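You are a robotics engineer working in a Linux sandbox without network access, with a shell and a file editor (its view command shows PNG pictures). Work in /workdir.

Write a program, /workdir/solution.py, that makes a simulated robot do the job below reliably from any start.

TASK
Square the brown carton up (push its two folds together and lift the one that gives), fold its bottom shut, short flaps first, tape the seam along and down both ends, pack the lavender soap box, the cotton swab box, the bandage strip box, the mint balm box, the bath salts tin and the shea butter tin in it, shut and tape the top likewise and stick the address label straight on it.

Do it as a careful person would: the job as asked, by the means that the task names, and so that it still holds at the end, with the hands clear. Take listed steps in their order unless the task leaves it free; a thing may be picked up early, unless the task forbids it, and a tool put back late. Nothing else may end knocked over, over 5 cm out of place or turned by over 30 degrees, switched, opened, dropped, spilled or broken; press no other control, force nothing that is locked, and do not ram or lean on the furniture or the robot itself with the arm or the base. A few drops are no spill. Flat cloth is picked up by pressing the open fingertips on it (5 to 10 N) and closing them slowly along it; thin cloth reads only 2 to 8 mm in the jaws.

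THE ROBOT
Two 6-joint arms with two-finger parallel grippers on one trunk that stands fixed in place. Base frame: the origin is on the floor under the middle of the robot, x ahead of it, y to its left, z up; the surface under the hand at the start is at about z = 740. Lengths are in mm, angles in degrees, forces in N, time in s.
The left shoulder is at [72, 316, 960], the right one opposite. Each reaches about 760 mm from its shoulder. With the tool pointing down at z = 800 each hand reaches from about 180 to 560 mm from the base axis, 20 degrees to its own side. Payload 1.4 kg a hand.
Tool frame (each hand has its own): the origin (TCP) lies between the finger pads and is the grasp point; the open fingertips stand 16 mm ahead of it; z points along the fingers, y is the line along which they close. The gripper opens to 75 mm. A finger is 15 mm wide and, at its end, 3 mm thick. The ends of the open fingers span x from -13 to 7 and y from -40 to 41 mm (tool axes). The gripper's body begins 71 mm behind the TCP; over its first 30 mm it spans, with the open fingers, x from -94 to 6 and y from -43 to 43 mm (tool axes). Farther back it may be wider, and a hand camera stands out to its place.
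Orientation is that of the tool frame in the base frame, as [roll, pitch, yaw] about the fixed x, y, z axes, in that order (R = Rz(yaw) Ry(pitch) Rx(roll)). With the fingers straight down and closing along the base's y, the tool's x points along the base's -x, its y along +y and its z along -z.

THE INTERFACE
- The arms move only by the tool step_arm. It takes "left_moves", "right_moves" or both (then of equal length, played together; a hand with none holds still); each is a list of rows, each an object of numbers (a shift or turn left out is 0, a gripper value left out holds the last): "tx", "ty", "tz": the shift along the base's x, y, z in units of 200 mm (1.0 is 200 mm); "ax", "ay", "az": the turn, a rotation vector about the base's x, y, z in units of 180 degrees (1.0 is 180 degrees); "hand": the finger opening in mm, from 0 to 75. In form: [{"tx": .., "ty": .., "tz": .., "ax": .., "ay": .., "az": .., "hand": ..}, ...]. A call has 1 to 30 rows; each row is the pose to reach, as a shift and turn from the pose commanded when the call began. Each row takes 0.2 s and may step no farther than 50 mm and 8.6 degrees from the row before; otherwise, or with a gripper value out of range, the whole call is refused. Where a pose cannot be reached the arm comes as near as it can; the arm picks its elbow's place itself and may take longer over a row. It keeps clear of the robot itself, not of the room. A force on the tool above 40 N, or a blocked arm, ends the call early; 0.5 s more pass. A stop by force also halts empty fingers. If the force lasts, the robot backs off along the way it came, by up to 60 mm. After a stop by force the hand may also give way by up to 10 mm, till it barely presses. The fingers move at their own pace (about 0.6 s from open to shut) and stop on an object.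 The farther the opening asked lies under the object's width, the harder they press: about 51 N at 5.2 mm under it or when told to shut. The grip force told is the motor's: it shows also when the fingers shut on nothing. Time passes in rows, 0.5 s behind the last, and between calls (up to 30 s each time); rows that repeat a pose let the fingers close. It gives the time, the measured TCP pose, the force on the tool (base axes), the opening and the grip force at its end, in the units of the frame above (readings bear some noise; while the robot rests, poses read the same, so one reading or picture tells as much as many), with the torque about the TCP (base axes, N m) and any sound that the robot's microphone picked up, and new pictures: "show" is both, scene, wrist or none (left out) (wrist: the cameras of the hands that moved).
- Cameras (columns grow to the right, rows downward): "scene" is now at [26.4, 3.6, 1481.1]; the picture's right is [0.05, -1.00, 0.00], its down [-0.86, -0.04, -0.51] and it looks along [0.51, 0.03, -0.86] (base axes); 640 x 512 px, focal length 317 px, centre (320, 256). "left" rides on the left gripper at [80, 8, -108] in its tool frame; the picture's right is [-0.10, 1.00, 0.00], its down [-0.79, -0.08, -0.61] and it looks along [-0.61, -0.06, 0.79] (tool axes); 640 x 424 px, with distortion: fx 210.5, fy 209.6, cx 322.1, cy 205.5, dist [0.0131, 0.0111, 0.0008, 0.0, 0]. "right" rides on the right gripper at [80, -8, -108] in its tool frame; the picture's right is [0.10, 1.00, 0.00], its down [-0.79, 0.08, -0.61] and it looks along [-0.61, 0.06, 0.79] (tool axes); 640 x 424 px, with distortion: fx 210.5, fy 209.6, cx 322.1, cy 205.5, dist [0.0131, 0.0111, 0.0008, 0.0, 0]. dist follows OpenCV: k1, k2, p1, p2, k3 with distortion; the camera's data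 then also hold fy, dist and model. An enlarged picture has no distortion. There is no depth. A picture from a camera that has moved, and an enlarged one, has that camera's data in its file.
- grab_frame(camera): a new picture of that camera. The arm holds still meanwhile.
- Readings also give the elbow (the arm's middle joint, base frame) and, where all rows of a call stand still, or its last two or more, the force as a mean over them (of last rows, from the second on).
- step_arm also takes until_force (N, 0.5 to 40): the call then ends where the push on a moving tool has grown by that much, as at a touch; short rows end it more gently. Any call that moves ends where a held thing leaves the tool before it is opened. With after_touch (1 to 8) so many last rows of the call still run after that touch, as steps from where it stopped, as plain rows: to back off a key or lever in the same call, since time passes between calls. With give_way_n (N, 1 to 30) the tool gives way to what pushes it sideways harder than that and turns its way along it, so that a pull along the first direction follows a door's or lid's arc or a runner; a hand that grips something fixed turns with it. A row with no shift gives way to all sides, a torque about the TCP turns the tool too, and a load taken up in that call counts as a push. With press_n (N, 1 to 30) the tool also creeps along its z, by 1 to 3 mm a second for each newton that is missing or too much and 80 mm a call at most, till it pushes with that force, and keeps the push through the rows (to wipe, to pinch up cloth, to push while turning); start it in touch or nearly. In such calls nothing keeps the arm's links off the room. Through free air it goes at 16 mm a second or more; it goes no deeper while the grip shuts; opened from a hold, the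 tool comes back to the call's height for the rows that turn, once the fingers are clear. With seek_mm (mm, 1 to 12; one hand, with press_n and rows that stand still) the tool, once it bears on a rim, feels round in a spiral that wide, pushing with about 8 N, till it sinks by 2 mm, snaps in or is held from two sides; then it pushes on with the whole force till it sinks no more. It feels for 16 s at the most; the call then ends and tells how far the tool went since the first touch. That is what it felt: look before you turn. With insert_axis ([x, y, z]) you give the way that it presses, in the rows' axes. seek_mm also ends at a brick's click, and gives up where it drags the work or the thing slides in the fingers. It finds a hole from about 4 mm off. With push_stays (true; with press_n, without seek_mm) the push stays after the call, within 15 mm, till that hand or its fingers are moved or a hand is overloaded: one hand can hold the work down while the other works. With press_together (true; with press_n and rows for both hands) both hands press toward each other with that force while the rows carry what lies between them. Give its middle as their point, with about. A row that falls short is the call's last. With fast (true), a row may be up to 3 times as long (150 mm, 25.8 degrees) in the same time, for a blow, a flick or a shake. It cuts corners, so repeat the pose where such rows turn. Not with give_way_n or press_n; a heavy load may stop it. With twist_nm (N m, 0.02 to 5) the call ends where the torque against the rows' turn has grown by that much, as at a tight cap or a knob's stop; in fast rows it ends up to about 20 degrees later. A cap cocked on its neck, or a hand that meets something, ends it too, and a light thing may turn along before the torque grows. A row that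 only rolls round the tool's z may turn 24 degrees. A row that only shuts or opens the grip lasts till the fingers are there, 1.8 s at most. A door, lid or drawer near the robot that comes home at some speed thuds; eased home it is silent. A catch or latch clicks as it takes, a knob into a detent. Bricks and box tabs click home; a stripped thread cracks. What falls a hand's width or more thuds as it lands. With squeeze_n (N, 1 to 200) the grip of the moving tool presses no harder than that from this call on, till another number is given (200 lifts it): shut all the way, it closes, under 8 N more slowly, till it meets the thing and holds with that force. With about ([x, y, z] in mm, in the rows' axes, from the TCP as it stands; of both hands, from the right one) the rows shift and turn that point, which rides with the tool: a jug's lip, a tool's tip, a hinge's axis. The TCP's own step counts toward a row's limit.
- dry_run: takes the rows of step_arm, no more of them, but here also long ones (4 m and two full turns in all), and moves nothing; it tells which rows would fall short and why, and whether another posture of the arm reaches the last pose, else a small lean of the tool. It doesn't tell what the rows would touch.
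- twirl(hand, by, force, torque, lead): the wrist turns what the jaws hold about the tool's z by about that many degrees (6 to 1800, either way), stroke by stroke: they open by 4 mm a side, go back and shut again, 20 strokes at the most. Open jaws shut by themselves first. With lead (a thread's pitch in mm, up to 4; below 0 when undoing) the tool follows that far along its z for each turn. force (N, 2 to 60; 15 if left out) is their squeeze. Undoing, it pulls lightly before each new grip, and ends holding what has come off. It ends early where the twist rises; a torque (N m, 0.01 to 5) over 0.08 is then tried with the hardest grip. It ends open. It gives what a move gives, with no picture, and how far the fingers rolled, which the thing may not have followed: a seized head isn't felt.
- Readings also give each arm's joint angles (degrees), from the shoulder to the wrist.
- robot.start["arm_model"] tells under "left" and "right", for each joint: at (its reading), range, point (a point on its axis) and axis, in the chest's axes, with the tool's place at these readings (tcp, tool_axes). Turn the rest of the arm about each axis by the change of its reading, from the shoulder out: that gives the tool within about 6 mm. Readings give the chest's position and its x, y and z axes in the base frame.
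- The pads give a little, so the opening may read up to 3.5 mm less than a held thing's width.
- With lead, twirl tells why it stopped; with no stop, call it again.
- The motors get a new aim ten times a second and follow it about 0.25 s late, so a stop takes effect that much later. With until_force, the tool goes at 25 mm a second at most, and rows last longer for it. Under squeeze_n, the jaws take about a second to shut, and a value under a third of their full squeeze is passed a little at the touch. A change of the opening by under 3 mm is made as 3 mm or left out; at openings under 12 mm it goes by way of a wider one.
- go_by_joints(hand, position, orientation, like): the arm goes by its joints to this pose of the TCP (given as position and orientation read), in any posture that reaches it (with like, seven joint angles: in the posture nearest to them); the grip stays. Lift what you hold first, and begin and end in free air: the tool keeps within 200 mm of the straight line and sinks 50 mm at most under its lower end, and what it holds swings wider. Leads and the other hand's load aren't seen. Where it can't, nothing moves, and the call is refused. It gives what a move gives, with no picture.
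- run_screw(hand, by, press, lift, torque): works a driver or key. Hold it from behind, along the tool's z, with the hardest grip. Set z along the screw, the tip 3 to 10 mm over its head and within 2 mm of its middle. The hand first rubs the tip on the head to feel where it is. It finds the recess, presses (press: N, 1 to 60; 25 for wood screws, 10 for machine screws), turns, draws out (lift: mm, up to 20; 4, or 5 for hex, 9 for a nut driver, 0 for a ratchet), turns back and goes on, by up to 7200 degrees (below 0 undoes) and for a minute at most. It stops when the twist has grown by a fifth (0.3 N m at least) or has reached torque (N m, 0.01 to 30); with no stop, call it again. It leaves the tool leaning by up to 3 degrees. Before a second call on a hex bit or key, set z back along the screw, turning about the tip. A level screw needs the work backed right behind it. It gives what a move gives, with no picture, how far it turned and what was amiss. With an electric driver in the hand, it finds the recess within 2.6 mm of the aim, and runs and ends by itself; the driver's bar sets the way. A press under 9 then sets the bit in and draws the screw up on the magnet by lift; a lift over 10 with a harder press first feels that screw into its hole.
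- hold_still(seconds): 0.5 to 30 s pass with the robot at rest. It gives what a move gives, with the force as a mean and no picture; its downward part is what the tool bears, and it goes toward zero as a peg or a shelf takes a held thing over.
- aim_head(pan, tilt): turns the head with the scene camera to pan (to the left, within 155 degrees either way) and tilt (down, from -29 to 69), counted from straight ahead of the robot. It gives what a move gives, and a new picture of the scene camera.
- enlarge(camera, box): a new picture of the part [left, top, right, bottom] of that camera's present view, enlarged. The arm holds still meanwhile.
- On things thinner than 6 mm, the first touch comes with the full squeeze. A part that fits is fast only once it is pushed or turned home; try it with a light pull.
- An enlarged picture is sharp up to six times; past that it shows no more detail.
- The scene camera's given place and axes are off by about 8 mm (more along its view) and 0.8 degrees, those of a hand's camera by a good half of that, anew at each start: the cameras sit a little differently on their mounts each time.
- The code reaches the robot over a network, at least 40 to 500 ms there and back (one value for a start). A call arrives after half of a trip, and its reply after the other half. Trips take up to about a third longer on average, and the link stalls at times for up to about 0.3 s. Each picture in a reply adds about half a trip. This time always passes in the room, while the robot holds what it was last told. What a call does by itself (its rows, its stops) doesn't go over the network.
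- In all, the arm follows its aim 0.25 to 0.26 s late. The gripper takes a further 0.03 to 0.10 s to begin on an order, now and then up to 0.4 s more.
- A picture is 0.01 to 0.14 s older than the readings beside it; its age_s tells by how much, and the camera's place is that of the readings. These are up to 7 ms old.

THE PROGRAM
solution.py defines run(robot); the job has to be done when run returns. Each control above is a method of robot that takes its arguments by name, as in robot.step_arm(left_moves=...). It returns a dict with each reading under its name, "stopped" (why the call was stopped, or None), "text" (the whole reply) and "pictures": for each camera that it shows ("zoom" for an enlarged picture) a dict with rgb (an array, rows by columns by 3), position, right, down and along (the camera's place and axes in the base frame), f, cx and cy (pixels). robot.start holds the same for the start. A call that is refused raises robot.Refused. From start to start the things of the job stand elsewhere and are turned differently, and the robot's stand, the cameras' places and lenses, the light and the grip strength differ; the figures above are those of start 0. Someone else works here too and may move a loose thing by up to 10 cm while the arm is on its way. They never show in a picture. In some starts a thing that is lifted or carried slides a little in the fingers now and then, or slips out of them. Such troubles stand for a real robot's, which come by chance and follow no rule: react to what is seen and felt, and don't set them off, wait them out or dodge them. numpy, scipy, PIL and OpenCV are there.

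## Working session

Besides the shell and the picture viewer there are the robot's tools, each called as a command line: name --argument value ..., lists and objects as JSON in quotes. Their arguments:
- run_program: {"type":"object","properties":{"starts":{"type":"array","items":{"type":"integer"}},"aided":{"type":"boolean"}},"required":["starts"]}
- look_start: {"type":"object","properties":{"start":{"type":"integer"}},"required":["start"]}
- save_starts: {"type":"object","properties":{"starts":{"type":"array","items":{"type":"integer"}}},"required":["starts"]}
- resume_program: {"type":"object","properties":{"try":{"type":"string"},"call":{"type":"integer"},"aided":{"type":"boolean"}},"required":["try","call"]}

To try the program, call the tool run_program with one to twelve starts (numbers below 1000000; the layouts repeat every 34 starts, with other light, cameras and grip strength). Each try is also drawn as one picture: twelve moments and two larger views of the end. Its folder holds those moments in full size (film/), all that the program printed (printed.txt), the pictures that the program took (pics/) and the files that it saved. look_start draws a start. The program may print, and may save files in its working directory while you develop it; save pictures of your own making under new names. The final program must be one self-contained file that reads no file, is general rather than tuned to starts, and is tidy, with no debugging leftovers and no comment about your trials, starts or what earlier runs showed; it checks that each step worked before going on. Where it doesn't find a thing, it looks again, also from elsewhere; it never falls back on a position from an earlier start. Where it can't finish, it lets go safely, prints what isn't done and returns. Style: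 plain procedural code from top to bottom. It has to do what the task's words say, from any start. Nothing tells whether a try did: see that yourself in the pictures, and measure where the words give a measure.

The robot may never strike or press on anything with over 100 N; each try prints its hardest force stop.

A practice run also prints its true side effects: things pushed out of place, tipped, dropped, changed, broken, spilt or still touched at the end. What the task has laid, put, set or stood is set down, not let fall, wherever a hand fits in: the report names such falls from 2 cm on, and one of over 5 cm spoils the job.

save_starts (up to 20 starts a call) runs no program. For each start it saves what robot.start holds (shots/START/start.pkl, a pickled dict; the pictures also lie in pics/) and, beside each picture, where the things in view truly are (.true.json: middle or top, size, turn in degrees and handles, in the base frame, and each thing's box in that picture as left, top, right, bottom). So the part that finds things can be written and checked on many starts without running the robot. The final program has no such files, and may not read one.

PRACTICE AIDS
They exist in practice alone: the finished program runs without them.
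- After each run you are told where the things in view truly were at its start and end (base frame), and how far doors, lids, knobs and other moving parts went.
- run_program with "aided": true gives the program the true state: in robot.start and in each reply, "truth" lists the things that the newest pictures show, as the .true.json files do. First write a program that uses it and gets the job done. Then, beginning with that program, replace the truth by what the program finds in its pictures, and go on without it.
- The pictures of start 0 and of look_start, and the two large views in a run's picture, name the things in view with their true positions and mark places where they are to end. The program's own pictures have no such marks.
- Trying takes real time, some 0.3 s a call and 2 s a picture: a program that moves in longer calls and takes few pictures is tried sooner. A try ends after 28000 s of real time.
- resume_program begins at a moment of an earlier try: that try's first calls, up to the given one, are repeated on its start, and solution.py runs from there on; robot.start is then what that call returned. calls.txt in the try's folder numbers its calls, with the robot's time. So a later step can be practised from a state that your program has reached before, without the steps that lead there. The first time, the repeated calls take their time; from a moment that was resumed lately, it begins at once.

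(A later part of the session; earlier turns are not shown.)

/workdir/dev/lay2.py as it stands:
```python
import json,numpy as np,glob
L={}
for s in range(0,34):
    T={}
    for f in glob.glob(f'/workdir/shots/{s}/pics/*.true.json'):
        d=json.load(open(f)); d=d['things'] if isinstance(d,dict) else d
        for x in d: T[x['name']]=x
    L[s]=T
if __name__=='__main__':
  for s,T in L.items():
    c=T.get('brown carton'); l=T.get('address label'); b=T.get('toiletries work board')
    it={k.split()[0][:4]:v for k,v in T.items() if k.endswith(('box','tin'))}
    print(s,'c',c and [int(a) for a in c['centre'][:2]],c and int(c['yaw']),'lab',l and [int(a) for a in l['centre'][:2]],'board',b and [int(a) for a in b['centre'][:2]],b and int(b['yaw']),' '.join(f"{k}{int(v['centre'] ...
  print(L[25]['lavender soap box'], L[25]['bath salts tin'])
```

```bash
cd /workdir/src; cat i_turn.py j_pack.py z_run.py y_dbg.py mk.py
```

```text
# ---------------------------------------------------------------- turning the carton upright

def tip_over(robot):
    """Both hands squeeze the end walls and tip the carton away from the robot onto its side."""
    label, place = state['label'][0], closing_place()[0]
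    find_carton(robot, (BOTTOM_UP, SHUT))
    bring_to(robot, (BOTTOM_UP, SHUT), (place, bearing(place - 60 * X) - 90))
    place = vec(max(410, label[0] - 165), label[1] + 430, TABLE)
    box, goal = state['carton'], (place, bearing(place - 60 * X) - 90)
    ends = (spot(box, 0, -45), box[1]), (spot(goal, 0, 41), goal[1])

    def squeeze(hand, t, off, lift=0, push=0):
        middle, yaw = partway(*ends, t)
        (u, v), inward = frame(yaw), SIDE[hand] * frame(yaw)[0]
        R = tool_axes(cs(77)[0] * rot(u, -20 - 90 * t) @ v + cs(77)[1] * inward, inward)
        place = middle + (np.dot(cs(90 * t), (128, 124)) + lift) * Z - (110 + off) * inward
        return pushing(hand, place - 6 * R[:, 0], R, push * inward)
    move_both(robot, squeeze, [(0, 50, 130), (0, 30)], grips={'left': 44, 'right': 44}, rest=1)
    move_both(robot, squeeze, [(0, 6), (0, 3, 0, 8)], mm=6, rest=2)
    hands('squeezed'); see('squeezed')  # dbg
    move_both(robot, squeeze, [(t, 3, 16, 8) for t in np.linspace(0, 1, 13)], mm=12, deg=4)
    move_both(robot, squeeze, [(1, 3, -3, 8)], mm=5, rest=2)
    state['carton'] = goal
    hands('down'); see('down')  # dbg
    move_both(robot, squeeze, [(1, 6, -3), (1, 30)], mm=8)
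    move_both(robot, squeeze, [(1, 60, 110)])
    park(robot)
    find_carton(robot, 'one end shut')
    say('goal', *goal)  # dbg


def packing_place():
    """Near the things to pack, and broadside to the left shoulder."""
    label = state['label'][0]
    place = vec(max(350, label[0] - 130), label[1] + 465, TABLE)
    return place, bearing(place - arm_base('left', AS_READ)[0]) - 90


def carry(robot, goal):
    """Slides the open carton along the table, a hand on each short flap."""
    def hold(hand, t, above):
        now = partway(box, goal, t)
        return spot(now, -110 * SIDE[hand], 0, UPRIGHT + FLAP - 4 + above), slant(22, now[1] + 90)
    for _ in range(3):
        box = find_carton(robot, (UPRIGHT, OPEN))
        say('goal', *goal)  # dbg
        if close_to(box, goal, 15, 5):
            return
        move_both(robot, hold, [(0, 80), (0, 40)], grips={'left': 50, 'right': 50})
        move_both(robot, hold, [(0, -18)], mm=12, rest=1)
        move_both(robot, hold, [(0, -18)], grips={'left': 0, 'right': 0}, squeeze_n=20, rest=7)
        move_both(robot, hold, [(t, -15) for t in np.linspace(0, 1, 6)], mm=10, deg=3, rest=2)
        hands('carried')  # dbg
        move_both(robot, hold, [(1, -18)], grips={'left': 40, 'right': 40}, rest=4)
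        move_both(robot, hold, [(1, 70)], mm=20)
        park(robot)
        state['carton'] = goal
    if not close_to(find_carton(robot, (UPRIGHT, OPEN)), goal, 30, 10):
        raise Trouble('the open carton does not slide')


def stand_upright(robot):
    place, yaw = packing_place()
    stand_up(robot, 174, (place, max(yaw, -120)))
    carry(robot, packing_place())


# ---------------------------------------------------------------- packing

FLOOR, RIM = TABLE + 8, TABLE + UPRIGHT + FLAP
# Each slot: toward which end it lies (0: in the middle), and whether in the far row. They are filled in this order.
SLOTS = {'box': [(1, True), (-1, True), (1, False), (-1, False)], 'tin': [(0, True), (0, False)]}


def hand_points(target, opening):
    """Points on the outline of the fingers, the gripper's body and its camera."""
    fingers = [(x, s * (opening / 2 + thick), z) for z, back, thick in ((16, -5, 3), (1, -18, 6), (-14, -32, 8), (-40, -62, 17), (-55, -94, 25))
               for x in np.linspace(back, 6, 4) for s in (-1, 1)]
    body = [(x, y, z) for x in (-94, -44, 6) for y in (-43, 0, 43) for z in (-71, -101)]
    camera = [(x, y, z) for x in (68, 92) for y in (-19, 19) for z in (-97, -119)]
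    motor = [(x, y, z) for x, y in ((-73, 0), (-13, 0), (-43, 30), (-43, -30)) for z in (-130, -166, -196)]
    return target[0] + np.array(fingers + body + camera + motor) @ target[1].T


def clearance(points, name):
    """How far some points stay from the board, the open carton and all items still to pack but the named one."""
    solids = [(state['carton'], (LENGTH, WIDTH, RIM))]
    solids += [(box, ITEMS[other][0] + BOARD * Z) for other, box in state['items'].items() if other != name]
    least = points[:, 2].min() - BOARD
    for (place, yaw), size in solids:
        beyond = np.abs((points - level(place, 0)) @ rot(Z, yaw)) - size * vec(0.5, 0.5, 1)
        least = min(least, beyond.max(1).min())
    return least


def hold_height(name):
    return max(ITEMS[name][0][2] - 12, 25)


def opening_for(name):
    return min(ITEMS[name][0][1] + 22, 75)


def plan_grasp(name, box):
    """The left hand's best pose on an item, and its lean: across a box, or from any side on a tin. None if all are out of reach."""
    tin, best = name.endswith('tin'), (-np.inf, None)
    for yaw in np.arange(0, 360, 20) if tin else (box[1], box[1] + 180):
        for lean in (0, -7, 7, 14) if tin else (35, 28, 42, 50):
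            for tilt in (0, -6, 6, -12, 12):
                place = spot((level(box[0], BOARD), yaw), 0 if tin else -10, 0, hold_height(name) + abs(tilt) / 3)
                target = place, rot(frame(yaw)[0], tilt) @ slant(lean, yaw)
                room = min(margin('left', up(target, h)) for h in (0, 60))
                if room > 2:
                    free = min(clearance(hand_points(up(target, h), opening_for(name)), name) for h in (0, 20, 40, 60))
                    merit = min(room, 12) / 2 + min(free, 8) - abs(tilt) - abs(lean - (0 if tin else 35)) / 2
                    if free > 2.5 and merit > best[0]:
                        best = merit, (target, lean)
    return best[1]


def draw_near(robot, name, places):
    """A fingertip on its top draws an item that is out of reach toward a free place on the board. False if there is no such way."""
    box, top = state['items'][name], BOARD + ITEMS[name][0][2]
    base = arm_base('left', AS_READ)[0]
    for goal in sorted(places, key=lambda place: norm(place - base)):
        way = np.linspace(level(box[0], top), level(goal, top), 6)
        swept = np.vstack([patch(level(p, BOARD + 20), box[1], *ITEMS[name][0][:2], 5).reshape(-1, 3) for p in way])
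        if norm(way[-1] - way[0]) < 30 or clearance(swept, name) < 4 or plan_grasp(name, (goal, box[1])) is None:
            continue
        for lean in range(20, 65, 5):
            for roll in (0, 90, -90):
                R = slant(lean, bearing(box[0] - base)) @ rot(Z, roll)
                poses = [tip_pose(p, R) for p in (way[0] + 50 * Z, *way)]
                if all(margin('left', p) > 4 and clearance(hand_points(p, 0), name) > 5 for p in poses):
                    pull = unit(way[-1] - way[0])
                    way -= 8 * pull
                    move(robot, left=[up(poses[0], 130), poses[0]], grips={'left': 0})
                    move(robot, left=[tip_pose(way[0], R), pushing('left', way[0], R, -4 * Z)], mm=7, rest=1)
                    move(robot, left=[pushing('left', p, R, 2 * pull - 4 * Z) for p in way], mm=8, rest=1)
                    hands('drawn', ['left'])  # dbg
                    move(robot, left=[tip_pose(way[-1] + h * Z, R) for h in (0, 50)], mm=12)
                    park(robot, 'left')
                    state['items'][name] = find_item(robot, name, goal, 70)
                    return True
    return False


def way_in(name, slot, lean):
    """The left hand's poses from above the open carton down to a slot, its heel and its camera passing the rim one by one."""
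    (end, far), (length, width, _) = slot, ITEMS[name][0]
    box, low = state['carton'], FLOOR + hold_height(name) + 6
    yaw = box[1] + (180 if end < 0 else 0)

    def at(along, across, z, tilt):
        R = rot(frame(box[1])[0], tilt) @ slant(np.clip(lean, 35, 40) if end else np.clip(lean, -3, 3), yaw)
        return level(spot(box, (end or 1) * along, across), z), R
    across, tilt = (70 - width / 2, 20) if far else (-18, 2)
    if end:
        way = [(38, 0, RIM + 60, 0), (38, 0, RIM + 18, 0), (57, 0, RIM - 14, 0), (57, 0, RIM - 40, 0), (46, 0.15 * across, RIM - 75, 0.2 * tilt),
               (46, 0.85 * across, low + 38, 0.8 * tilt), (50, across, low + 14, tilt), (95 - length / 2, across, low + tilt / 5, tilt)]
    else:
        way = [(-6, 0, RIM + 65, 0), (-6, 0, RIM - 60, 0), (2, 0.25 * across, RIM - 84, 0.3 * tilt),
               (2, 0.9 * across, low + 42, 0.9 * tilt), (0, across, low + 20, tilt), (0, across, low + tilt / 5, tilt)]
    return [at(*w) for w in way]


def pack_item(robot, name, grasp, slot, sure):
    """Takes an item and sets it down in a slot. False if it is no longer where it was, or does not stay in the fingers."""
    def holds():
        return abs(gap('left') - ITEMS[name][0][1]) < 9
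    (target, lean), box = grasp, state['items'][name]
    move(robot, left=[(level(target[0], RIM + 70), target[1]), up(target, 60)], grips={'left': opening_for(name)}, rest=1)
    seen = item_in(look(robot, level(box[0], BOARD + 20), 110), name, box[0], 30)
    if not sure and (seen is None or norm(seen[0] - box[0]) > 5):
        return False
    lead(robot, left=target, mm=12, rest=1)
    grip(robot, 'left', 0, squeeze_n=12)
    hands('gripped', ['left'])  # dbg
    way = way_in(name, slot, lean)
    for poses, mm in ((up(target, 60), 12), ([(level(target[0], way[0][0][2]), target[1]), way[0]], 25)):
        if holds():
            move(robot, left=poses, mm=mm, deg=6, rest=1)
    if not holds():
        return False
    lead(robot, 8, left=way[1:], mm=10, deg=4, rest=1)
    hands('in', ['left']); see('in', half=180)  # dbg
    grip(robot, 'left', gap('left') + 10)
    move(robot, left=[up(way[-1], 22)] + way[-3::-1], mm=14, deg=5)
    return True


def pack(robot):
    near = state['label'][0] + vec(10, 805, 0)
    items = state['items'] = {name: find_item(robot, name, near, 220) for name in ITEMS}
    places, slots, sure = [box[0] for box in items.values()], {kind: list(slots) for kind, slots in SLOTS.items()}, None
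    for _ in range(24):
        if not items:
            return
        grasps = ((name, plan_grasp(name, box)) for name, box in items.items())
        name, grasp = next(((name, grasp) for name, grasp in grasps if grasp), (None, None))
        if name is None:
            if not any(draw_near(robot, name, places) for name in items):
                raise Trouble(', '.join(items) + ' cannot be reached')
            continue
        say('packing', name, grasp[1], bearing(-grasp[0][1][:, 0]))  # dbg
        packed = pack_item(robot, name, grasp, slots[name[-3:]][0], sure == name)
        if not packed:
            grip(robot, 'left', opening_for(name))
        park(robot, 'left')
        find_carton(robot, (UPRIGHT, OPEN), 30, 10)
        if packed:
            del items[name], slots[name[-3:]][0]
            inside()  # dbg
        else:
            before, items[name] = items[name], find_item(robot, name, items[name][0], 130)
            sure = name if close_to(before, items[name], 4, 5) else None
    raise Trouble(', '.join(items) + ' do not stay in the hand')


# ---------------------------------------------------------------- the job

def survey(robot):
    look_wide(robot)
    label = find_label(robot, vec(500, -410), 140)
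    state['label'] = label = find_label(robot, label[0], 20)
    state['gun'] = find_gun(robot, label[0] + vec(-120, 109, 0), 0)
    state['carton'] = level(label[0] + vec(-20, 400, 0), TABLE), -90


JOB = (('calibrating', calibrate), ('finding the things', survey), ('squaring the carton up', square_up),
       ('standing it bottom up', stand_bottom_up),
       ('creasing', lambda robot: crease_short_flaps(robot, BOTTOM_UP)),
       ('folding', lambda robot: fold_long_flaps(robot, BOTTOM_UP)),
       ('turning', lambda robot: bring_to(robot, (BOTTOM_UP, FOLDED), taping_place())),
       ('fetching the gun', fetch_gun), ('taping', lambda robot: tape_seam(robot, BOTTOM_UP)), ('returning', return_gun),
       ('tipping', tip_over), ('standing upright', stand_upright), ('packing', pack),
       ('carrying', lambda robot: carry(robot, closing_place())),
       ('creasing', lambda robot: crease_short_flaps(robot, UPRIGHT)),
       ('folding', lambda robot: fold_long_flaps(robot, UPRIGHT)),
       ('turning', lambda robot: bring_to(robot, (UPRIGHT, FOLDED), taping_place())),
       ('fetching the gun', fetch_gun), ('taping', lambda robot: tape_seam(robot, UPRIGHT)), ('returning', return_gun),
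       ('looking', lambda robot: find_carton(robot, (UPRIGHT, SHUT))))


def run(robot):
    robot = harness(robot)  # dbg
    begin(robot)
    for number, (name, step) in enumerate(JOB):
        if skipped(number, name): continue  # dbg
        try:
            step(robot)
        except (Trouble, robot.Refused) as trouble:
            print(f'Stopped at {name}: {trouble}. Not done: {", ".join(name for name, _ in JOB[number:])}.')
            break
    else: skipped(len(JOB), 'end')  # dbg
    finished()  # dbg
# ---------------------------------------------------------------- debug harness (not in the final build)
import base64, pickle, time
np.set_printoptions(suppress=True, linewidth=200)
DBG = {'calls': 0, 'truth': {}, 'log': {}, 'first': 0, 'last': 999}


class Counting:
    def __init__(self, robot):
        self.robot, self.start, self.Refused = robot, robot.start, robot.Refused

    def __getattr__(self, name):
        def call(**k):
            DBG['calls'] += 1
            reply = getattr(self.robot, name)(**k)
            t = reply.get('truth')
            if t and reply.get('pictures'):
                DBG['truth'] = {x['name'].replace('brown carton ', ''): x for x in (t['things'] if isinstance(t, dict) else t)}
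                DBG['log'][DBG['calls']] = DBG['truth']
            return reply
        return call


def fmt(a):
    if isinstance(a, (np.ndarray, list, tuple)):
        try:
            return '[' + ' '.join(f'{x:.1f}'.rstrip('0').rstrip('.') for x in np.ravel(np.array(a, float))) + ']'
        except Exception:
            return str(a)
    if isinstance(a, dict):
        return f"{fmt(a['centre'])} y{a['yaw']} t{a['tilt']}"
    return f'{a:.2f}' if isinstance(a, (float, np.floating)) else str(a)


def say(*a):
    print(f"#{DBG['calls']}", *[fmt(x) for x in a])


def called(now, stopped):
    if stopped or now.get('heard'):
        say('  !!', str(stopped)[:150] if stopped else '', now.get('heard') or '')


def looked(reply):
    pass


def true_middle(shape):
    c = DBG['truth'].get('brown carton')
    if not c:
        return None
    p, yaw = vec(*c['centre']), c['yaw']
    v = frame(yaw)[1]
    if shape == 'flat':
        return p + 77 * frame(yaw)[0], yaw
    if shape == 'tube':
        return p, yaw
    if shape == 'one end shut':
        return p - 37 * v, yaw
    return p + (75 if p[2] > 840 else -75) * v, yaw


def noted(name, p, yaw, *scores):
    t = true_middle(name) if name in LYING or isinstance(name, tuple) else (vec(*DBG['truth'][name]['centre']), DBG['truth'][name]['yaw']) if name in DBG['truth'] else None
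    if p is None:
        say('  saw no', name, '' if t is None else t[0])
    else:
        say('  saw', str(name), p[:2], f'{yaw:.1f}', 'score', *scores, *([] if t is None else ['err', (p - t[0])[:2], f'{wrapped(yaw - t[1], 180):.1f}']))


def creases():
    c = DBG['truth'].get('brown carton')
    s = '' if c is None else f"c{fmt(c['centre'])} y{c['yaw']} t{c['tilt']} "
    return s + ' '.join(''.join(w[0] for w in k.split()) + f"={v['now']:.0f}" for k, v in DBG['truth'].items()
                        if 'now' in v and ('wall' not in k or k == 'left wall'))


def hands(tag='', which=('left', 'right')):
    s = ''
    for h in which:
        (p, R), (pa, Ra) = pose(h), aim(h)
        s += f" | {h[0]} p{fmt(p.round(0))} e{fmt((p - pa).round(0))} a{fmt(rotvec(R @ Ra.T).round(0))} F{fmt(np.round(state['now'][h + '_wrist_force']))} g{gap(h):.0f}"
    say(tag, s)


def see(tag, point=None, half=220):
    if DBG.get('quiet'):
        return
    look(DBG['robot'], state['carton'][0] + 120 * Z if point is None else point, half)
    say(tag, creases())


def harness(robot):
    DBG['robot'] = Counting(robot)
    return DBG['robot']


def skipped(i, name):
    robot = DBG['robot']
    if i == 0 and 'resume' in DBG:
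        saved = pickle.loads(base64.b64decode(DBG['resume']))
        DBG['first'], DBG['calls'] = saved.pop('_stage'), saved.pop('_call')
        state.update(saved)
    pickle.dump(DBG['log'], open('truth.pkl', 'wb'))
    if i < DBG['first'] or i > DBG['last'] + 1:
        return True
    if i > DBG['first']:
        wait(robot, 0.5)
        saved = {k: v for k, v in state.items() if k != 'now'}
        saved['wide'] = {k: v for k, v in state['wide'].items() if k != 'rgb'}
        pickle.dump({**saved, '_stage': i, '_call': DBG['calls']}, open(f'ck{i}.pkl', 'wb'))
    print(f"== stage {i} {name} call {DBG['calls']} t={state['now']['t']:.0f}")
    return i > DBG['last']


def finished():
    if DBG.get('blind'):
        DBG['robot'].aim_head(pan=120, tilt=-25)
    pickle.dump(DBG['log'], open('truth.pkl', 'wb'))


def inside():
    t = true_middle((98, OPEN))
    if t:
        say('  in:', *[f"{n[:4]}{fmt(((x['centre'] - level(t[0], FLOOR)) @ rot(Z, t[1])).round(0))}{wrapped(x['yaw'] - t[1], 180):.0f}/{x['tilt']}"
                       for n, x in DBG['truth'].items() if n in ITEMS and norm((x['centre'] - t[0])[:2]) < 130])


#!/usr/bin/env python3
"""mk.py final | mk.py [last=N] [quiet] [from=RUN_DIR:STAGE] [extra.py]"""
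import sys, glob, base64, pickle, re, py_compile, os
os.chdir('/workdir/src')
args = sys.argv[1:]
parts = sorted(f for f in glob.glob('[a-x]_*.py'))
text = ''.join(open(f).read() for f in parts)
main = open('z_run.py').read()
if 'final' in args:
    text = ''.join(l for l in (text + main).splitlines(True) if not l.rstrip().endswith('# dbg'))
    text = text.rstrip() + '\n'
else:
    text += open('y_dbg.py').read() + main
    for a in args:
        if a.startswith('last='): text += f"\nDBG['last'] = {int(a[5:])}\n"
        elif a == 'quiet': text += "\nDBG['quiet'] = True\n"
        elif a.startswith('from='):
            d, i = a[5:].split(':')
            d = (glob.glob(f'/workdir/runs/{d}') or glob.glob(f'/workdir/runs/{d}*'))[0]
            raw = open(f'{d}/ck{i}.pkl', 'rb').read()
            text += f"\nDBG['resume'] = {base64.b64encode(raw)!r}\n"
            print('resume', os.path.basename(d), 'call', pickle.loads(raw)['_call'])
        else: text += '\n' + open(a).read()
open('/workdir/solution.py', 'w').write(text)
py_compile.compile('/workdir/solution.py', doraise=True)
os.system('python3 -m pyflakes /workdir/solution.py 2>/dev/null')
```

```bash
cd /workdir; cat src/t/fake.py src/t/fake_extra.py src/t/v.py src/t/lib.py; src/mk.py from=067_start28:12 last=12
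```

```text
"""fake.py LAYOUTS [first-last stage] : kinematic dry run with reach and collision report"""
import sys, glob, inspect, collections
src=''.join(open(f).read() for f in sorted(glob.glob('/workdir/src/[a-x]_*.py')))+open('/workdir/src/z_run.py').read()
src=''.join(l for l in src.splitlines(True) if not l.rstrip().endswith('# dbg')).replace('range(-6, 35, 5)','(12,)').replace('wall - 3, above','wall - 14, above')
exec(src)
import json
exec(open('/workdir/dev/lay2.py').read().split("if __name__")[0]); TRUTH=L
W={}; REP={}
_braced=braced; _eased=eased
def where():
    f=inspect.currentframe().f_back; names=[]
    while f:
        if f.f_code.co_name not in ('play','move','move_both','lead','eased','braced','pushing','note','grip','<genexpr>','<lambda>','<module>','go','roll','bear_down','gun_hold','over_gun','command'): 
            return f"{W['stage']}:{f.f_code.co_name}:{src.splitlines()[f.f_lineno-1].strip()[12:72]}"
        f=f.f_back
def note(kind,val):
    k=(where(),kind); REP.setdefault(k,{}); REP[k][W['n']]=min(REP[k].get(W['n'],1e9),val)
def braced(hand,target,loads):
    c=_braced(hand,target,loads); return _eased(hand,target)
def eased(hand,target,spare=1.5):
    e=_eased(hand,target,spare)
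    if spare>1.2:
        d=norm(rotvec(e[1]@target[1].T))
        if d>4: note('eased '+hand[0],-d)
    return e
def seg(a,b,r,n): return [(*(a+(b-a)*t),r) for t in np.linspace(0,1,n)]
def spheres(hand,q):
    sh,el,w1,w2,p,R=chain(hand,q); T=lambda *a:p+R@vec(*a)
    S=seg(sh,el,45,6)+seg(el,w1,44,8)+seg(w1,w2,38,3)+seg(w2,T(-43,0,-100),32,3)
    S+=[(*T(x,y,-82),24) for x in (-75,-45,-15) for y in (-22,22)]+[(*T(80,0,-108),17),(*T(0,0,8),9),(*T(-12,0,-18),17),(*T(-25,0,-45),26)]
    ax=np.cross(unit(w2-w1),np.cross(Z,unit(level(w2-sh,0))))
    return np.array(S),np.array(seg(el,w1,40,6)+seg(w1,w2,34,2)+seg(w2,w2-62*ax,30,3))
def boxd(P,r,place,yaw,size,top):
    b=np.abs((P-level(place,0))@rot(Z,yaw))-vec(size[0]/2,size[1]/2,top)
    return (np.linalg.norm(np.maximum(b,0),axis=1)+np.minimum(b.max(1),0)-r).min()
def check():
    S={h:spheres(h,state['aim'][h]) for h in SIDE}
    a,b=S['left'][0],S['right'][0]
    d=(np.linalg.norm(a[:,None,:3]-b[None,:,:3],axis=2)-a[:,3:]-b[None,:,3]).min()
    if d<8: note('arms',d)
    lab,ly=state['label']
    for h in SIDE:
        P=hand_points(aim(h),W['gap'][h]); r=np.r_[np.zeros(len(P)),S[h][1][:,3]]; P=np.vstack([P,S[h][1][:,:3]])
        fn=where().split(':')[1]
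        obs={'feeder':(spot(state['label'],26),ly,(118,120),824),'label':(lab,ly,(114,76),825),'card':(spot(state['label'],170,500),ly,(60,400),1040)}
        if 'label' in W['stage']: del obs['label']
        if not(h=='right' and W['stage'].split()[1] in('fetching','taping','returning')):
            g=state['gun']; obs.update(handle=(spot(g,2),g[1],(125,22),795),roll=(spot(g,129,27),g[1]+45,(96,96),803),head=(spot(g,205,-10),g[1],(90,70),803))
        if 'packing' not in W['stage']:
            for n,bx in W['items'].items(): obs['item']=min([obs.get('item'),(bx[0],bx[1],ITEMS[n][0],BOARD+ITEMS[n][0][2])],key=lambda o:1e9 if o is None else boxd(P,r,*o))
        for n,o in obs.items():
            d=boxd(P,r,*o)
            if d<6: note(h[0]+' '+n,d)
        d=(P[:,2]-r).min()-TABLE
        if d<4 and fn not in('open_tube',): note(h[0]+' table',d)
def play(robot,rows,grips=None,**o):
    for h,g in (grips or {}).items(): W['gap'][h]=g if g else (22 if 'take_gun' in where() else W.get('w',0) if 'pack_item' in where() else 0)
    for i in range(len(next(iter(rows.values())))):
        for h in rows:
            q,m=solve_arm(h,rows[h][i]); state['aim'][h]=q
            if m<0: note('reach '+h[0],m)
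        if i%2: check()
        W['t']+=.2
    W['t']+=.8
def motor_angles(h): return state['aim'][h]
def gap(h): return W['gap'][h]
def wait(r,s): W['t']+=s
look=look_wide=lambda *a:None
def find_carton(r,*a): return state['carton']
def carton_in(v,s,b,*a): return b,.7
def find_gun(r,p,y): return p,y
handle_shows=lambda *a:True
def find_item(r,name,near,half): return W['items'][name] if half>200 else (level(near,0),W['items'][name][1])
def item_in(v,name,c,*a): W['w']=ITEMS[name][0][1]; W['order'].append(name[:4]); return c,0
_draw=draw_near
def draw_near(r,name,places):
    ok=_draw(r,name,places)
    if ok: W['order'].append('DRAW-'+name[:4])
    return ok
exec(open('/workdir/src/t/fake_extra.py').read())
lo,hi=map(int,(sys.argv[2] if len(sys.argv)>2 else '2-99').split('-'))
for n in (range(34) if sys.argv[1]=='all' else map(int,sys.argv[1].split(','))):
    T=TRUTH[n]; l=T['address label']; lab=vec(*l['centre']),l['yaw']+90
    state.clear(); state.update(errors={h:USUAL[6:19] for h in SIDE},heard='snap',label=lab,gun=(level(spot(lab,-120,109),GUN_LEVEL),lab[1]))
    state['aim']={h:solve_arm(h,PARK[h])[0] for h in SIDE}
    c=T.get('brown carton'); state['carton']=(level(spot((vec(*c['centre']),c['yaw']),77),TABLE),c['yaw']) if c else (level(lab[0]+vec(-60,400,0),TABLE),-90)
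    W.update(n=n,gap={'left':0,'right':0},t=0,order=[],items={k:(level(T[k]['centre'],0),T[k]['yaw']) for k in ITEMS})
    for i,(name,step) in enumerate(JOB):
        W['stage']=f'{i:02d} {name}'
        if name=='packing' and i==lo: state['carton']=packing_place()
        if i==lo and i>12: state['carton']=packing_place(); W['items']={}
        if lo<=i<=hi:
            try: step(None)
            except Trouble as e: print(n,name,'TROUBLE',e)
        if name=='packing':
            W['items']={}
            if lo<=i<=hi and W['order']!=[k[:4] for k in ITEMS]: print(n,*W['order'])
print('t',W['t'])
for (w,kind),r in sorted(REP.items()):
    worst=sorted(r,key=r.get)
    print(f"{w[:2]}{w[w.index(':'):]:74.74} {kind:9} n={len(r):2}",' '.join(f'{k}:{r[k]:.0f}' for k in worst[:5]))
#!/usr/bin/env python3
"""v.py RUN cols width calls...  (a-b ranges; none: last 12)"""
import sys, glob, os
from PIL import Image, ImageDraw
d = (glob.glob(f'/workdir/runs/{sys.argv[1]}') or glob.glob(f'/workdir/runs/{sys.argv[1]}*'))[0]; cols, w = int(sys.argv[2]), int(sys.argv[3])
calls = [int(l.split()[0]) for l in open(d + '/calls.txt') if 'enlarge' in l]
fs = sorted(glob.glob(d + '/pics/*_zoom.png'), key=lambda f: int(os.path.basename(f).split('_')[0]))
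z = dict(zip(calls[::-1], fs[::-1]))
want = [c for a in sys.argv[4:] for c in range(int(a.split('-')[0]), int(a.split('-')[-1]) + 1) if c in z] or sorted(z)[-12:]
h = int(w * .8); W = Image.new('RGB', (cols * w, -(-len(want) // cols) * h))
for i, c in enumerate(want):
    m = Image.open(z[c]).convert('RGB').resize((w, h), Image.LANCZOS); dr = ImageDraw.Draw(m); dr.rectangle([0, 0, 30, 12], fill='black'); dr.text((2, 0), str(c), fill='yellow')
    W.paste(m, (i % cols * w, i // cols * h))
W.save('/workdir/pics/m.png'); print(want)
import glob, pickle, json, sys, time, os
for f in sorted(glob.glob('/workdir/src/[a-x]_*.py')): exec(open(f).read())
exec(open('/workdir/src/y_dbg.py').read())
from PIL import Image
def load(d, ck=None):
    """zooms of a run by call number; state from its last checkpoint"""
    d = (glob.glob(f'/workdir/runs/{d}') or glob.glob(f'/workdir/runs/{d}*'))[0]
    cks = sorted(glob.glob(d + '/ck*.pkl'), key=lambda f: int(f.split('ck')[-1][:-4]))
    if cks: state.update(pickle.load(open(cks[-1] if ck is None else f'{d}/ck{ck}.pkl', 'rb')))
    else:
        s = open(d + '/solution.py').read(); state.update(pickle.loads(base64.b64decode(eval(s.split("DBG['resume'] = ")[1].split('\n')[0]))))
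    calls = [int(l.split()[0]) for l in open(d + '/calls.txt') if 'enlarge' in l]
    fs = sorted(glob.glob(d + '/pics/*_zoom.png'), key=lambda f: int(os.path.basename(f).split('_')[0]))
    log = pickle.load(open(d + '/truth.pkl', 'rb'))
    return dict(zip(calls[::-1], fs[::-1])), log
def view_of(f):
    p = {k: np.array(v) if isinstance(v, list) else v for k, v in json.load(open(f[:-3] + 'json')).items()}
    return corrected({**p, 'rgb': np.array(Image.open(f).convert('RGB'))}, state['camera_error'])
def draw(im, view, edges, place, yaw, col=(0, 255, 0)):
    for e in edges: cv2.line(im, *[tuple(map(int, project(view, level(place, 0) + rot(Z, yaw) @ vec(*q)))) for q in e], col, 1)
def sheet(ims, cols=3, w=620):
    ims = [cv2.resize(m, (w, int(w * .8)), interpolation=cv2.INTER_AREA) for m in ims]
    ims += [ims[0] * 0] * (-len(ims) % cols)
    Image.fromarray(np.vstack([np.hstack(ims[i:i + cols]) for i in range(0, len(ims), cols)])).save('/workdir/pics/m.png')
resume 067_start28 call 280
```

resume_program --try "067_start28" --call 280 --aided true

```text
start 28: the program ran to its end; ended at 767 s after 81 calls; force stops 0; side effects: none; picture: runs/068_start28/film.png
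truly, at the start (base frame, mm): brown carton middle [501.0, 24.0, 742.0], turned -97.0 degrees; lavender soap box middle [563.0, 250.0, 763.0], turned -169.0 degrees; brown carton inside top [459.0, 30.0, 818.0], turned -97.0 degrees; cotton swab box middle [455.0, 229.0, 764.0], turned -169.0 degrees; bandage strip box middle [547.0, 333.0, 762.0], turned -169.0 degrees; mint balm box middle [439.0, 312.0, 766.0], turned -169.0 degrees; bath salts tin middle [532.0, 412.0, 773.0], turned -169.0 degrees; shea butter tin middle [424.0, 391.0, 766.0], turned -169.0 degrees; address label middle [593.0, -451.0, 824.0], turned -89.0 degrees; brown carton back bottom flap middle [397.0, -114.0, 751.0], turned to 0.0 degrees (shut 90.0, open 0.0); brown carton front bottom flap middle [416.0, 35.0, 742.0], turned to 0.0 degrees (shut 90.0, open 0.0); brown carton right bottom flap middle [396.0, -149.0, 744.0], turned to -0.0 degrees (shut 90.0, open 0.0); brown carton left bottom flap middle [424.0, 70.0, 748.0], turned to 0.0 degrees (shut 90.0, open 0.0); brown carton back wall middle [482.0, -124.0, 751.0], turned to 178.0 degrees (shut 90.0, open 0.0); brown carton left wall middle [506.0, 59.0, 748.0], turned to 2.0 degrees (shut 90.0, open 0.0); brown carton back top flap middle [568.0, -135.0, 751.0], turned to 0.0 degrees (shut 90.0, open 0.0)
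truly, at the end (base frame, mm): brown carton middle [538.0, -39.0, 790.0], turned -129.0 degrees; lavender soap box middle [470.0, -73.0, 761.0], turned 52.0 degrees; cotton swab box middle [551.0, 36.0, 762.0], turned -125.0 degrees; bandage strip box middle [417.0, -37.0, 760.0], turned 51.0 degrees; mint balm box middle [505.0, 72.0, 764.0], turned -128.0 degrees; bath salts tin middle [510.0, -27.0, 768.0], turned -19.0 degrees; shea butter tin middle [460.0, 17.0, 761.0], turned 63.0 degrees; address label middle [593.0, -451.0, 824.0], turned -89.0 degrees
truly, parts that move: brown carton back bottom flap turns from 90 (shut) to 0 (open) degrees: 0 at the start, 0 to 90.3 on the way, 90.2 at the end; brown carton front bottom flap turns from 90 (shut) to 0 (open) degrees: 0 at the start, 0 to 90.3 on the way, 90.2 at the end; brown carton right bottom flap turns from 90 (shut) to 0 (open) degrees: -0 at the start, -0 to 89.9 on the way, 89.9 at the end; brown carton left bottom flap turns from 90 (shut) to 0 (open) degrees: 0 at the start, 0 to 90 on the way, 89.9 at the end; brown carton back wall turns from 90 (shut) to 0 (open) degrees: 178 at the start, 92.5 to 178 on the way, 92.5 at the end; brown carton left wall turns from 90 (shut) to 0 (open) degrees: 2 at the start, 2 to 87.5 on the way, 87.5 at the end; brown carton back top flap turns from 90 (shut) to 0 (open) degrees: 0 at the start, -0.2 to 0.1 on the way, 0.1 at the end; brown carton left top flap turns from 90 (shut) to 0 (open) degrees: 1.1 at the start, -0.7 to 1.1 on the way, -0.7 at the end
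ore 0.60 err [3.3 -0.4] 1.0
#298   in: lave[69 45 13]2/0
#298 packing cotton swab box 35 15.00
#300   saw cotton swab box [460.2 234.4] 15.6 score 0.68 0.77 err [5.2 1.4] 0.6
#302 gripped  | l p[449 232 774] e[-2 1 1] a[-0 -1 0] F[-1 -0 0] g49
#305 in  | l p[545 34 784] e[-2 1 3] a[0 -0 1] F[0 -0 1] g49
#306 in c[533 -35 790] y-128.0 t90 lbf=90 lw=88 fbf=90 bbf=90 ltf=-1 ftf=0 rbf=90
#310   saw (98, (0, 0)) [481.7 10.5] -128.8 score 0.62 err [3.2 0.3] 1.2
#310   in: lave[69 44 13]2/0 cott[-66 38 14]4/0
#310 packing bandage strip box 35 11.84
#312   saw bandage strip box [552 334.3] 11.3 score 0.73 0.45 err [5 1.3] 0.3
#314 gripped  | l p[542 333 773] e[-0 1 2] a[-0 -1 0] F[-3 0 2] g44
#318 in  | l p[429 -26 779] e[-1 1 1] a[-0 0 0] F[-5 4 0] g44
#319 in c[536 -38 790] y-130.0 t90 rbf=90 bbf=90 fbf=90 rtf=1 btf=0 lbf=90
#323   saw (98, (0, 0)) [481.9 10] -129.0 score 0.62 err [3.4 -0.2] 1.0
#323   in: lave[69 44 13]2/0 cott[-66 38 14]4/0 band[75 -19 12]1/0
#323 packing mint balm box 35 11.87
#325   saw mint balm box [444.6 313.7] 11.9 score 0.64 0.67 err [5.6 1.7] 0.9
#327 gripped  | l p[433 312 773] e[-1 1 1] a[-0 -1 0] F[0 0 1] g40
#330 in  | l p[505 69 780] e[-1 0 3] a[0 -1 0] F[0 -1 2] g39
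#331 in c[536 -38 790] y-130.0 t90 lbf=90 lw=88 bbf=90 fbf=90 ltf=-1 btf=0 ftf=0
#335   saw (98, (0, 0)) [482.8 10.2] -129.0 score 0.62 err [4.3 -0] 1.0
#335   in: lave[69 44 13]2/0 cott[-66 38 14]4/0 band[75 -19 12]1/0 mint[-66 -21 16]1/0
#335 packing bath salts tin 0 80.00
#337   saw bath salts tin [535.1 412.1] 0.0 score 0.60 0.63 err [3.1 0.1] -11.0
#339 gripped  | l p[535 412 784] e[1 1 2] a[0 -0 0] F[-5 -2 0] g45
#343 in  | l p[515 -18 793] e[-4 3 1] a[0 1 0] F[-3 2 1] g45
#344 in c[536 -39 790] y-130.0 t90 fbf=90 ftf=0 bbf=90 lbf=90 rbf=90 lw=88
#348   saw (98, (0, 0)) [483.5 8.1] -128.2 score 0.62 err [3.8 0.9] 0.8
#348   in: lave[68 43 13]1/0 cott[-66 38 14]4/0 band[74 -21 12]0/0 mint[-66 -21 16]1/0 bath[8 46 20]-70/0
#348 packing shea butter tin 0 -0.00
#350   saw shea butter tin [427.9 391.2] 0.0 score 0.59 0.76 err [3.9 0.2] -11.0
#352 gripped  | l p[428 392 773] e[-1 1 2] a[0 -1 0] F[-1 0 2] g49
#355 in  | l p[468 19 781] e[-1 1 3] a[-0 1 0] F[0 0 0] g49
#356 in c[538 -40 790] y-129.0 t90 bbf=90 fbf=90 lbf=90 btf=0 lw=88 ftf=-0
#360   saw (98, (0, 0)) [483.7 8.6] -128.2 score 0.62 err [4 0.4] 0.8
#360   in: lave[69 44 13]1/0 cott[-66 38 14]4/0 band[75 -20 12]0/0 mint[-65 -21 16]1/0 bath[8 46 20]-70/0 shea[6 -21 13]12/0
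== stage 13 carrying call 361 t=766
```

```bash
cd /workdir; src/mk.py from=068_start28:13
```

```text
resume 068_start28 call 361
```

resume_program --try "068_start28" --call 361 --aided true

```text
start 28: the program ran to its end; ended at 1069 s after 144 calls; force stops 0; side effects: none; picture: runs/069_start28/film.png
truly, at the start (base frame, mm): brown carton middle [501.0, 24.0, 742.0], turned -97.0 degrees; lavender soap box middle [563.0, 250.0, 763.0], turned -169.0 degrees; brown carton inside top [459.0, 30.0, 818.0], turned -97.0 degrees; cotton swab box middle [455.0, 229.0, 764.0], turned -169.0 degrees; bandage strip box middle [547.0, 333.0, 762.0], turned -169.0 degrees; mint balm box middle [439.0, 312.0, 766.0], turned -169.0 degrees; bath salts tin middle [532.0, 412.0, 773.0], turned -169.0 degrees; shea butter tin middle [424.0, 391.0, 766.0], turned -169.0 degrees; address label middle [593.0, -451.0, 824.0], turned -89.0 degrees; brown carton back bottom flap middle [397.0, -114.0, 751.0], turned to 0.0 degrees (shut 90.0, open 0.0); brown carton front bottom flap middle [416.0, 35.0, 742.0], turned to 0.0 degrees (shut 90.0, open 0.0); brown carton right bottom flap middle [396.0, -149.0, 744.0], turned to -0.0 degrees (shut 90.0, open 0.0); brown carton left bottom flap middle [424.0, 70.0, 748.0], turned to 0.0 degrees (shut 90.0, open 0.0); brown carton back wall middle [482.0, -124.0, 751.0], turned to 178.0 degrees (shut 90.0, open 0.0); brown carton left wall middle [506.0, 59.0, 748.0], turned to 2.0 degrees (shut 90.0, open 0.0); brown carton back top flap middle [568.0, -135.0, 751.0], turned to 0.0 degrees (shut 90.0, open 0.0)
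truly, at the end (base frame, mm): brown carton middle [539.0, 34.0, 790.0], turned -40.0 degrees; lavender soap box middle [572.0, -34.0, 761.0], turned 142.0 degrees; cotton swab box middle [465.0, 48.0, 762.0], turned -36.0 degrees; mint balm box middle [427.0, 4.0, 764.0], turned -38.0 degrees; bath salts tin middle [529.0, 8.0, 767.0], turned 70.0 degrees; address label middle [593.0, -451.0, 824.0], turned -89.0 degrees; toiletries work board middle [492.0, 328.0, 744.0], turned -169.0 degrees
truly, parts that move: brown carton back bottom flap turns from 90 (shut) to 0 (open) degrees: 0 at the start, 0 to 90 on the way, 90 at the end; brown carton front bottom flap turns from 90 (shut) to 0 (open) degrees: 0 at the start, 0 to 90.2 on the way, 90 at the end; brown carton right bottom flap turns from 90 (shut) to 0 (open) degrees: -0 at the start, -0 to 89.9 on the way, 89.7 at the end; brown carton left bottom flap turns from 90 (shut) to 0 (open) degrees: 0 at the start, 0 to 89.9 on the way, 89.7 at the end; brown carton back wall turns from 90 (shut) to 0 (open) degrees: 178 at the start, 92.4 to 178 on the way, 92.4 at the end; brown carton left wall turns from 90 (shut) to 0 (open) degrees: 2 at the start, 2 to 87.6 on the way, 87.6 at the end; brown carton back top flap turns from 90 (shut) to 0 (open) degrees: 0 at the start, 0 to 90.3 on the way, 90.2 at the end; brown carton left top flap turns from 90 (shut) to 0 (open) degrees: -0.7 at the start, -0.7 to 107.5 on the way, 90 at the end

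#437   handle 1.00 0.00
== stage 18 taping call 442 t=948
#446 holding  | l p[429 30 851] e[21 -17 21] a[-5 -6 -0] F[-1 0 22] g57
#447 holding c[539 35 790] y-40.0 t90 ltf=90 lw=88 ftf=90 btf=89 lbf=90
#449    roller [150 -56 0] [150 0.5 -51.4] [-0 -0.3 -3.2]
#450    roller [140 -56 0] [138.7 -0.6 -59] [0.9 0 -1.1]
#451   !!  rip
#451    roller [122 -56 0 4] [122.7 2 -55.3] [0.9 -1.4 -1.1]
#452    roller [122.7 -56 0 7] [120 1.9 -55.4] [0.9 -2.7 -1.1]
#453 wall c[539 34 790] y-40.0 t90 ltf=90 lw=88 ftf=90 btf=90 lbf=90
#453 [629 -135 926] y-78.0 t89
#454   !!  snap, rip
#454    roller [120 -15 0 7 -2] [119 3.7 -9] [0.9 -5.3 -1.1]
#455    roller [117 -6 0 2.5 -2] [117.8 3.5 5.2] [0.9 -7.7 -1.1]
#456    roller [117 -1 0 2.5 -2] [116.4 1.5 9] [0.9 -8.8 -1.1]
#457    roller [117 4 0 2.5 -2] [106.2 -1.4 13.6] [0.9 -7.8 -1.1]
#458   !!  rip
#458    roller [106.2 10.6 0 2 8] [92.1 -8.3 10.2] [0.9 -2 -1.1]
#459   !!  rip
#459    roller [86.1 10.2 0 2 9] [74.4 -3.5 9.6] [0.9 0.5 -1.1]
#460 top c[539 34 790] y-40.0 t90 ltf=90 lw=88 ftf=90 btf=90 lbf=90
#461   !!  rip
#461    roller [50 9.6 0 2 9] [39.5 0.5 9.6] [8.2 0.1 -1.1]
#462   !!  rip
#462    roller [6 9.6 5 2 9] [0.7 -0.3 8.9] [11.9 0.3 -1.1]
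#467 aside  | l p[503 62 843] e[23 -30 40] a[-11 -8 -4] F[-1 -0 22] g0 | r p[520 -39 1033] e[7 1 25] a[2 -4 -0] F[1 0 4] g22
#468 aside c[539 35 790] y-40.0 t90 ftf=90 ltf=90 lw=88 btf=90 fbf=90 lbf=90
#469   !!  rip, rip, rip
#469    roller [-60 9.6 40 2 9] [-60.9 3.7 6.5] [12.6 -2.3 -1.1]
#470   !!  rip, rip
#470    roller [-85 6.5 54 2 9] [-81.3 3.2 6.3] [10 -4.5 -1.1]
#471   !!  rip
#471    roller [-102 6.3 54 2 9] [-101.1 1.1 6.3] [9.4 -5.3 -1.1]
#472    roller [-130 -21.7 54 0 2] [-125.4 -8.1 -31.8] [9.4 0.4 -1.1]
#474   !!  rip
#474    roller [-126 -21.7 54 -4 2] [-121.2 -3.5 -32.1] [9.4 2.9 6.2]
#475    roller [-121.2 -21.7 54 -7 2] [-117.6 -1.6 -30.1] [9.4 4 6.2]
#476 last wall c[539 34 790] y-40.0 t90 ftf=90 ltf=90 lw=88 btf=90 fbf=90 lbf=90
#477   !!  rip, snap, rip
#477    roller [-121.2 -65.7 52 -7 2] [-117.4 3.1 -67.4] [9.4 1.8 6.2]
#478   !!  snap
#478    roller [-121.2 -65.7 44 -5 0] [-118 3.5 -63.4] [9.4 -0.7 6.2]
== stage 19 returning call 483 t=1025
#490   saw red tape gun [468.3 -379.6] -88.8 score 0.70 1.00 err [4.3 0.4] 1.2
#492   handle 1.00 0.00
#502   saw red tape gun [570.1 -322.6] -2.2 score 0.70 1.00
== stage 20 looking call 503 t=1067
#504   saw (98, (90, 90)) [500.7 -27.8] -39.6 score 0.57 err [9.9 -4.3] 0.4
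== stage 21 end call 505 t=1069
```

```bash
cd /workdir; head -60 runs/069_start28/printed.txt; python3 src/t/v.py 069 3 620 453 460 468 476 504; ls runs/069_start28 runs/069_start28/film
```

```text
== stage 13 carrying call 361 t=767
#362   saw (98, (0, 0)) [484.2 8.1] -128.2 score 0.63 err [4.5 -0.1] 0.8
#362 goal [497.9 -30 740] -66
#366 carried  | l p[452 74 895] e[-2 3 0] a[1 -0 0] F[3 -2 -1] g3 | r p[538 -134 895] e[-4 -3 0] a[-1 1 -0] F[-7 -3 0] g3
#370   saw (98, (0, 0)) [491.9 -31.1] -67.5 score 0.68 err [3.4 -5] 0.5
#370 goal [497.9 -30 740] -66
== stage 14 creasing call 371 t=794
#377 creased  | l p[468 20 832] e[6 -4 8] a[-2 -2 0] F[-0 -1 5] g0 | r p[511 -87 828] e[3 4 7] a[1 -0 0] F[2 1 3] g0
#378 creased c[558 2 790] y-68.0 t90 rtf=112 ltf=107 lw=88 rbf=90 lbf=90
#382   saw (98, (70, 0)) [494.1 -29] -66.1 score 0.56 err [5.6 -2.9] 1.9
#382 c[558 2 790] y-68.0 t90 
== stage 15 folding call 383 t=821
#387 pressed  | l p[385 31 895] e[-1 1 1] a[-0 -0 -0] F[0 2 0] g3 | r p[499 31 852] e[0 2 9] a[1 0 -0] F[-0 -1 4] g0
#388 pressed c[556 4 790] y-67.0 t90 ltf=89 ftf=-0 lw=88 btf=1 lbf=90 fbf=90 rtf=94
#389 near 48  | l p[424 48 875] e[0 1 3] a[-1 -2 -0] F[-4 3 2] g3 | r p[499 32 852] e[1 2 9] a[1 -0 -0] F[-1 -1 5] g0
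#390 near 48 c[557 4 790] y-67.0 t90 ltf=89 ftf=-0 lw=88 btf=46 lbf=90 fbf=90 rtf=94
#393 taken  | l p[437 53 850] e[2 0 2] a[-0 -1 1] F[0 1 1] g3 | r p[458 -20 872] e[-0 1 9] a[0 -0 -0] F[-0 0 8] g0
#394 taken c[558 3 790] y-67.0 t90 ltf=88 btf=76 lw=88 ftf=-0 rtf=89 lbf=90
#400 far gripped  | l p[524 93 897] e[1 2 3] a[-0 -1 0] F[2 0 2] g3 | r p[460 -19 859] e[2 2 8] a[1 -0 -0] F[0 -1 7] g0
#401 far gripped c[557 3 790] y-67.0 t90 btf=90 ltf=90 ftf=0 rtf=90 lw=88 lbf=90
#403 far 60  | l p[478 72 868] e[-1 1 5] a[-1 -0 -0] F[-1 3 5] g3 | r p[460 -20 859] e[2 2 8] a[1 -0 -0] F[0 -0 6] g0
#404 far 60 c[559 1 790] y-67.0 t90 btf=90 ltf=90 ftf=59 lw=88 rtf=90 bbf=90
#410 both flat  | l p[444 101 873] e[-1 1 -1] a[-0 1 -0] F[0 -2 -1] g12 | r p[494 -9 861] e[2 3 14] a[2 -0 -0] F[-4 -2 11] g43
#411 both flat c[557 2 790] y-66.0 t90 ftf=88 btf=88 ltf=90 lw=88 rtf=90 fbf=90
#415   saw (98, (90, 51)) [493.2 -29.8] -66.1 score 0.51 err [4.7 -1.3] -0.1
#415 c[557 2 790] y-66.0 t90 
== stage 16 turning call 416 t=891
#418 twisted  | l p[410 50 827] e[-18 22 -11] a[6 4 -0] F[-3 8 5] g0 | r p[584 -109 823] e[23 -17 0] a[-4 -5 -3] F[2 -7 1] g0
#422   saw (98, (90, 51)) [497 -26] -39.6 score 0.54 err [6.2 -2.5] 0.4
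#422 goal [497.9 -30 740] -38.00
== stage 17 fetching the gun call 423 t=911
#425   handle 1.00 0.00
#435   saw red tape gun [468.8 -376.6] -88.6 score 0.70 1.00 err [3.8 0.4] 1.4
#437   handle 1.00 0.00
== stage 18 taping call 442 t=948
#446 holding  | l p[429 30 851] e[21 -17 21] a[-5 -6 -0] F[-1 0 22] g57
#447 holding c[539 35 790] y-40.0 t90 ltf=90 lw=88 ftf=90 btf=89 lbf=90
#449    roller [150 -56 0] [150 0.5 -51.4] [-0 -0.3 -3.2]
#450    roller [140 -56 0] [138.7 -0.6 -59] [0.9 0 -1.1]
#451   !!  rip
#451    roller [122 -56 0 4] [122.7 2 -55.3] [0.9 -1.4 -1.1]
#452    roller [122.7 -56 0 7] [120 1.9 -55.4] [0.9 -2.7 -1.1]
#453 wall c[539 34 790] y-40.0 t90 ltf=90 lw=88 ftf=90 btf=90 lbf=90
#453 [629 -135 926] y-78.0 t89
#454   !!  snap, rip
#454    roller [120 -15 0 7 -2] [119 3.7 -9] [0.9 -5.3 -1.1]
#455    roller [117 -6 0 2.5 -2] [117.8 3.5 5.2] [0.9 -7.7 -1.1]
#456    roller [117 -1 0 2.5 -2] [116.4 1.5 9] [0.9 -8.8 -1.1]
#457    roller [117 4 0 2.5 -2] [106.2 -1.4 13.6] [0.9 -7.8 -1.1]
#458   !!  rip
#458    roller [106.2 10.6 0 2 8] [92.1 -8.3 10.2] [0.9 -2 -1.1]
#459   !!  rip
#459    roller [86.1 10.2 0 2 9] [74.4 -3.5 9.6] [0.9 0.5 -1.1]
#460 top c[539 34 790] y-40.0 t90 ltf=90 lw=88 ftf=90 btf=90 lbf=90
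#461   !!  rip
#461    roller [50 9.6 0 2 9] [39.5 0.5 9.6] [8.2 0.1 -1.1]
#462   !!  rip
#462    roller [6 9.6 5 2 9] [0.7 -0.3 8.9] [11.9 0.3 -1.1]
#467 aside  | l p[503 62 843] e[23 -30 40] a[-11 -8 -4] F[-1 -0 22] g0 | r p[520 -39 1033] e[7 1 25] a[2 -4 -0] F[1 0 4] g22
#468 aside c[539 35 790] y-40.0 t90 ftf=90 ltf=90 lw=88 btf=90 fbf=90 lbf=90
[453, 460, 468, 476, 504]
runs/069_start28:
calls.txt
ck14.pkl
ck15.pkl
ck16.pkl
ck17.pkl
ck18.pkl
ck19.pkl
ck20.pkl
ck21.pkl
film
film.png
pics
printed.txt
solution.py
truth.pkl

runs/069_start28/film:
00_566s.png
01_599s.png
02_633s.png
03_668s.png
04_705s.png
05_743s.png
06_828s.png
07_872s.png
08_919s.png
09_968s.png
10_1020s.png
11_1069s.png
```

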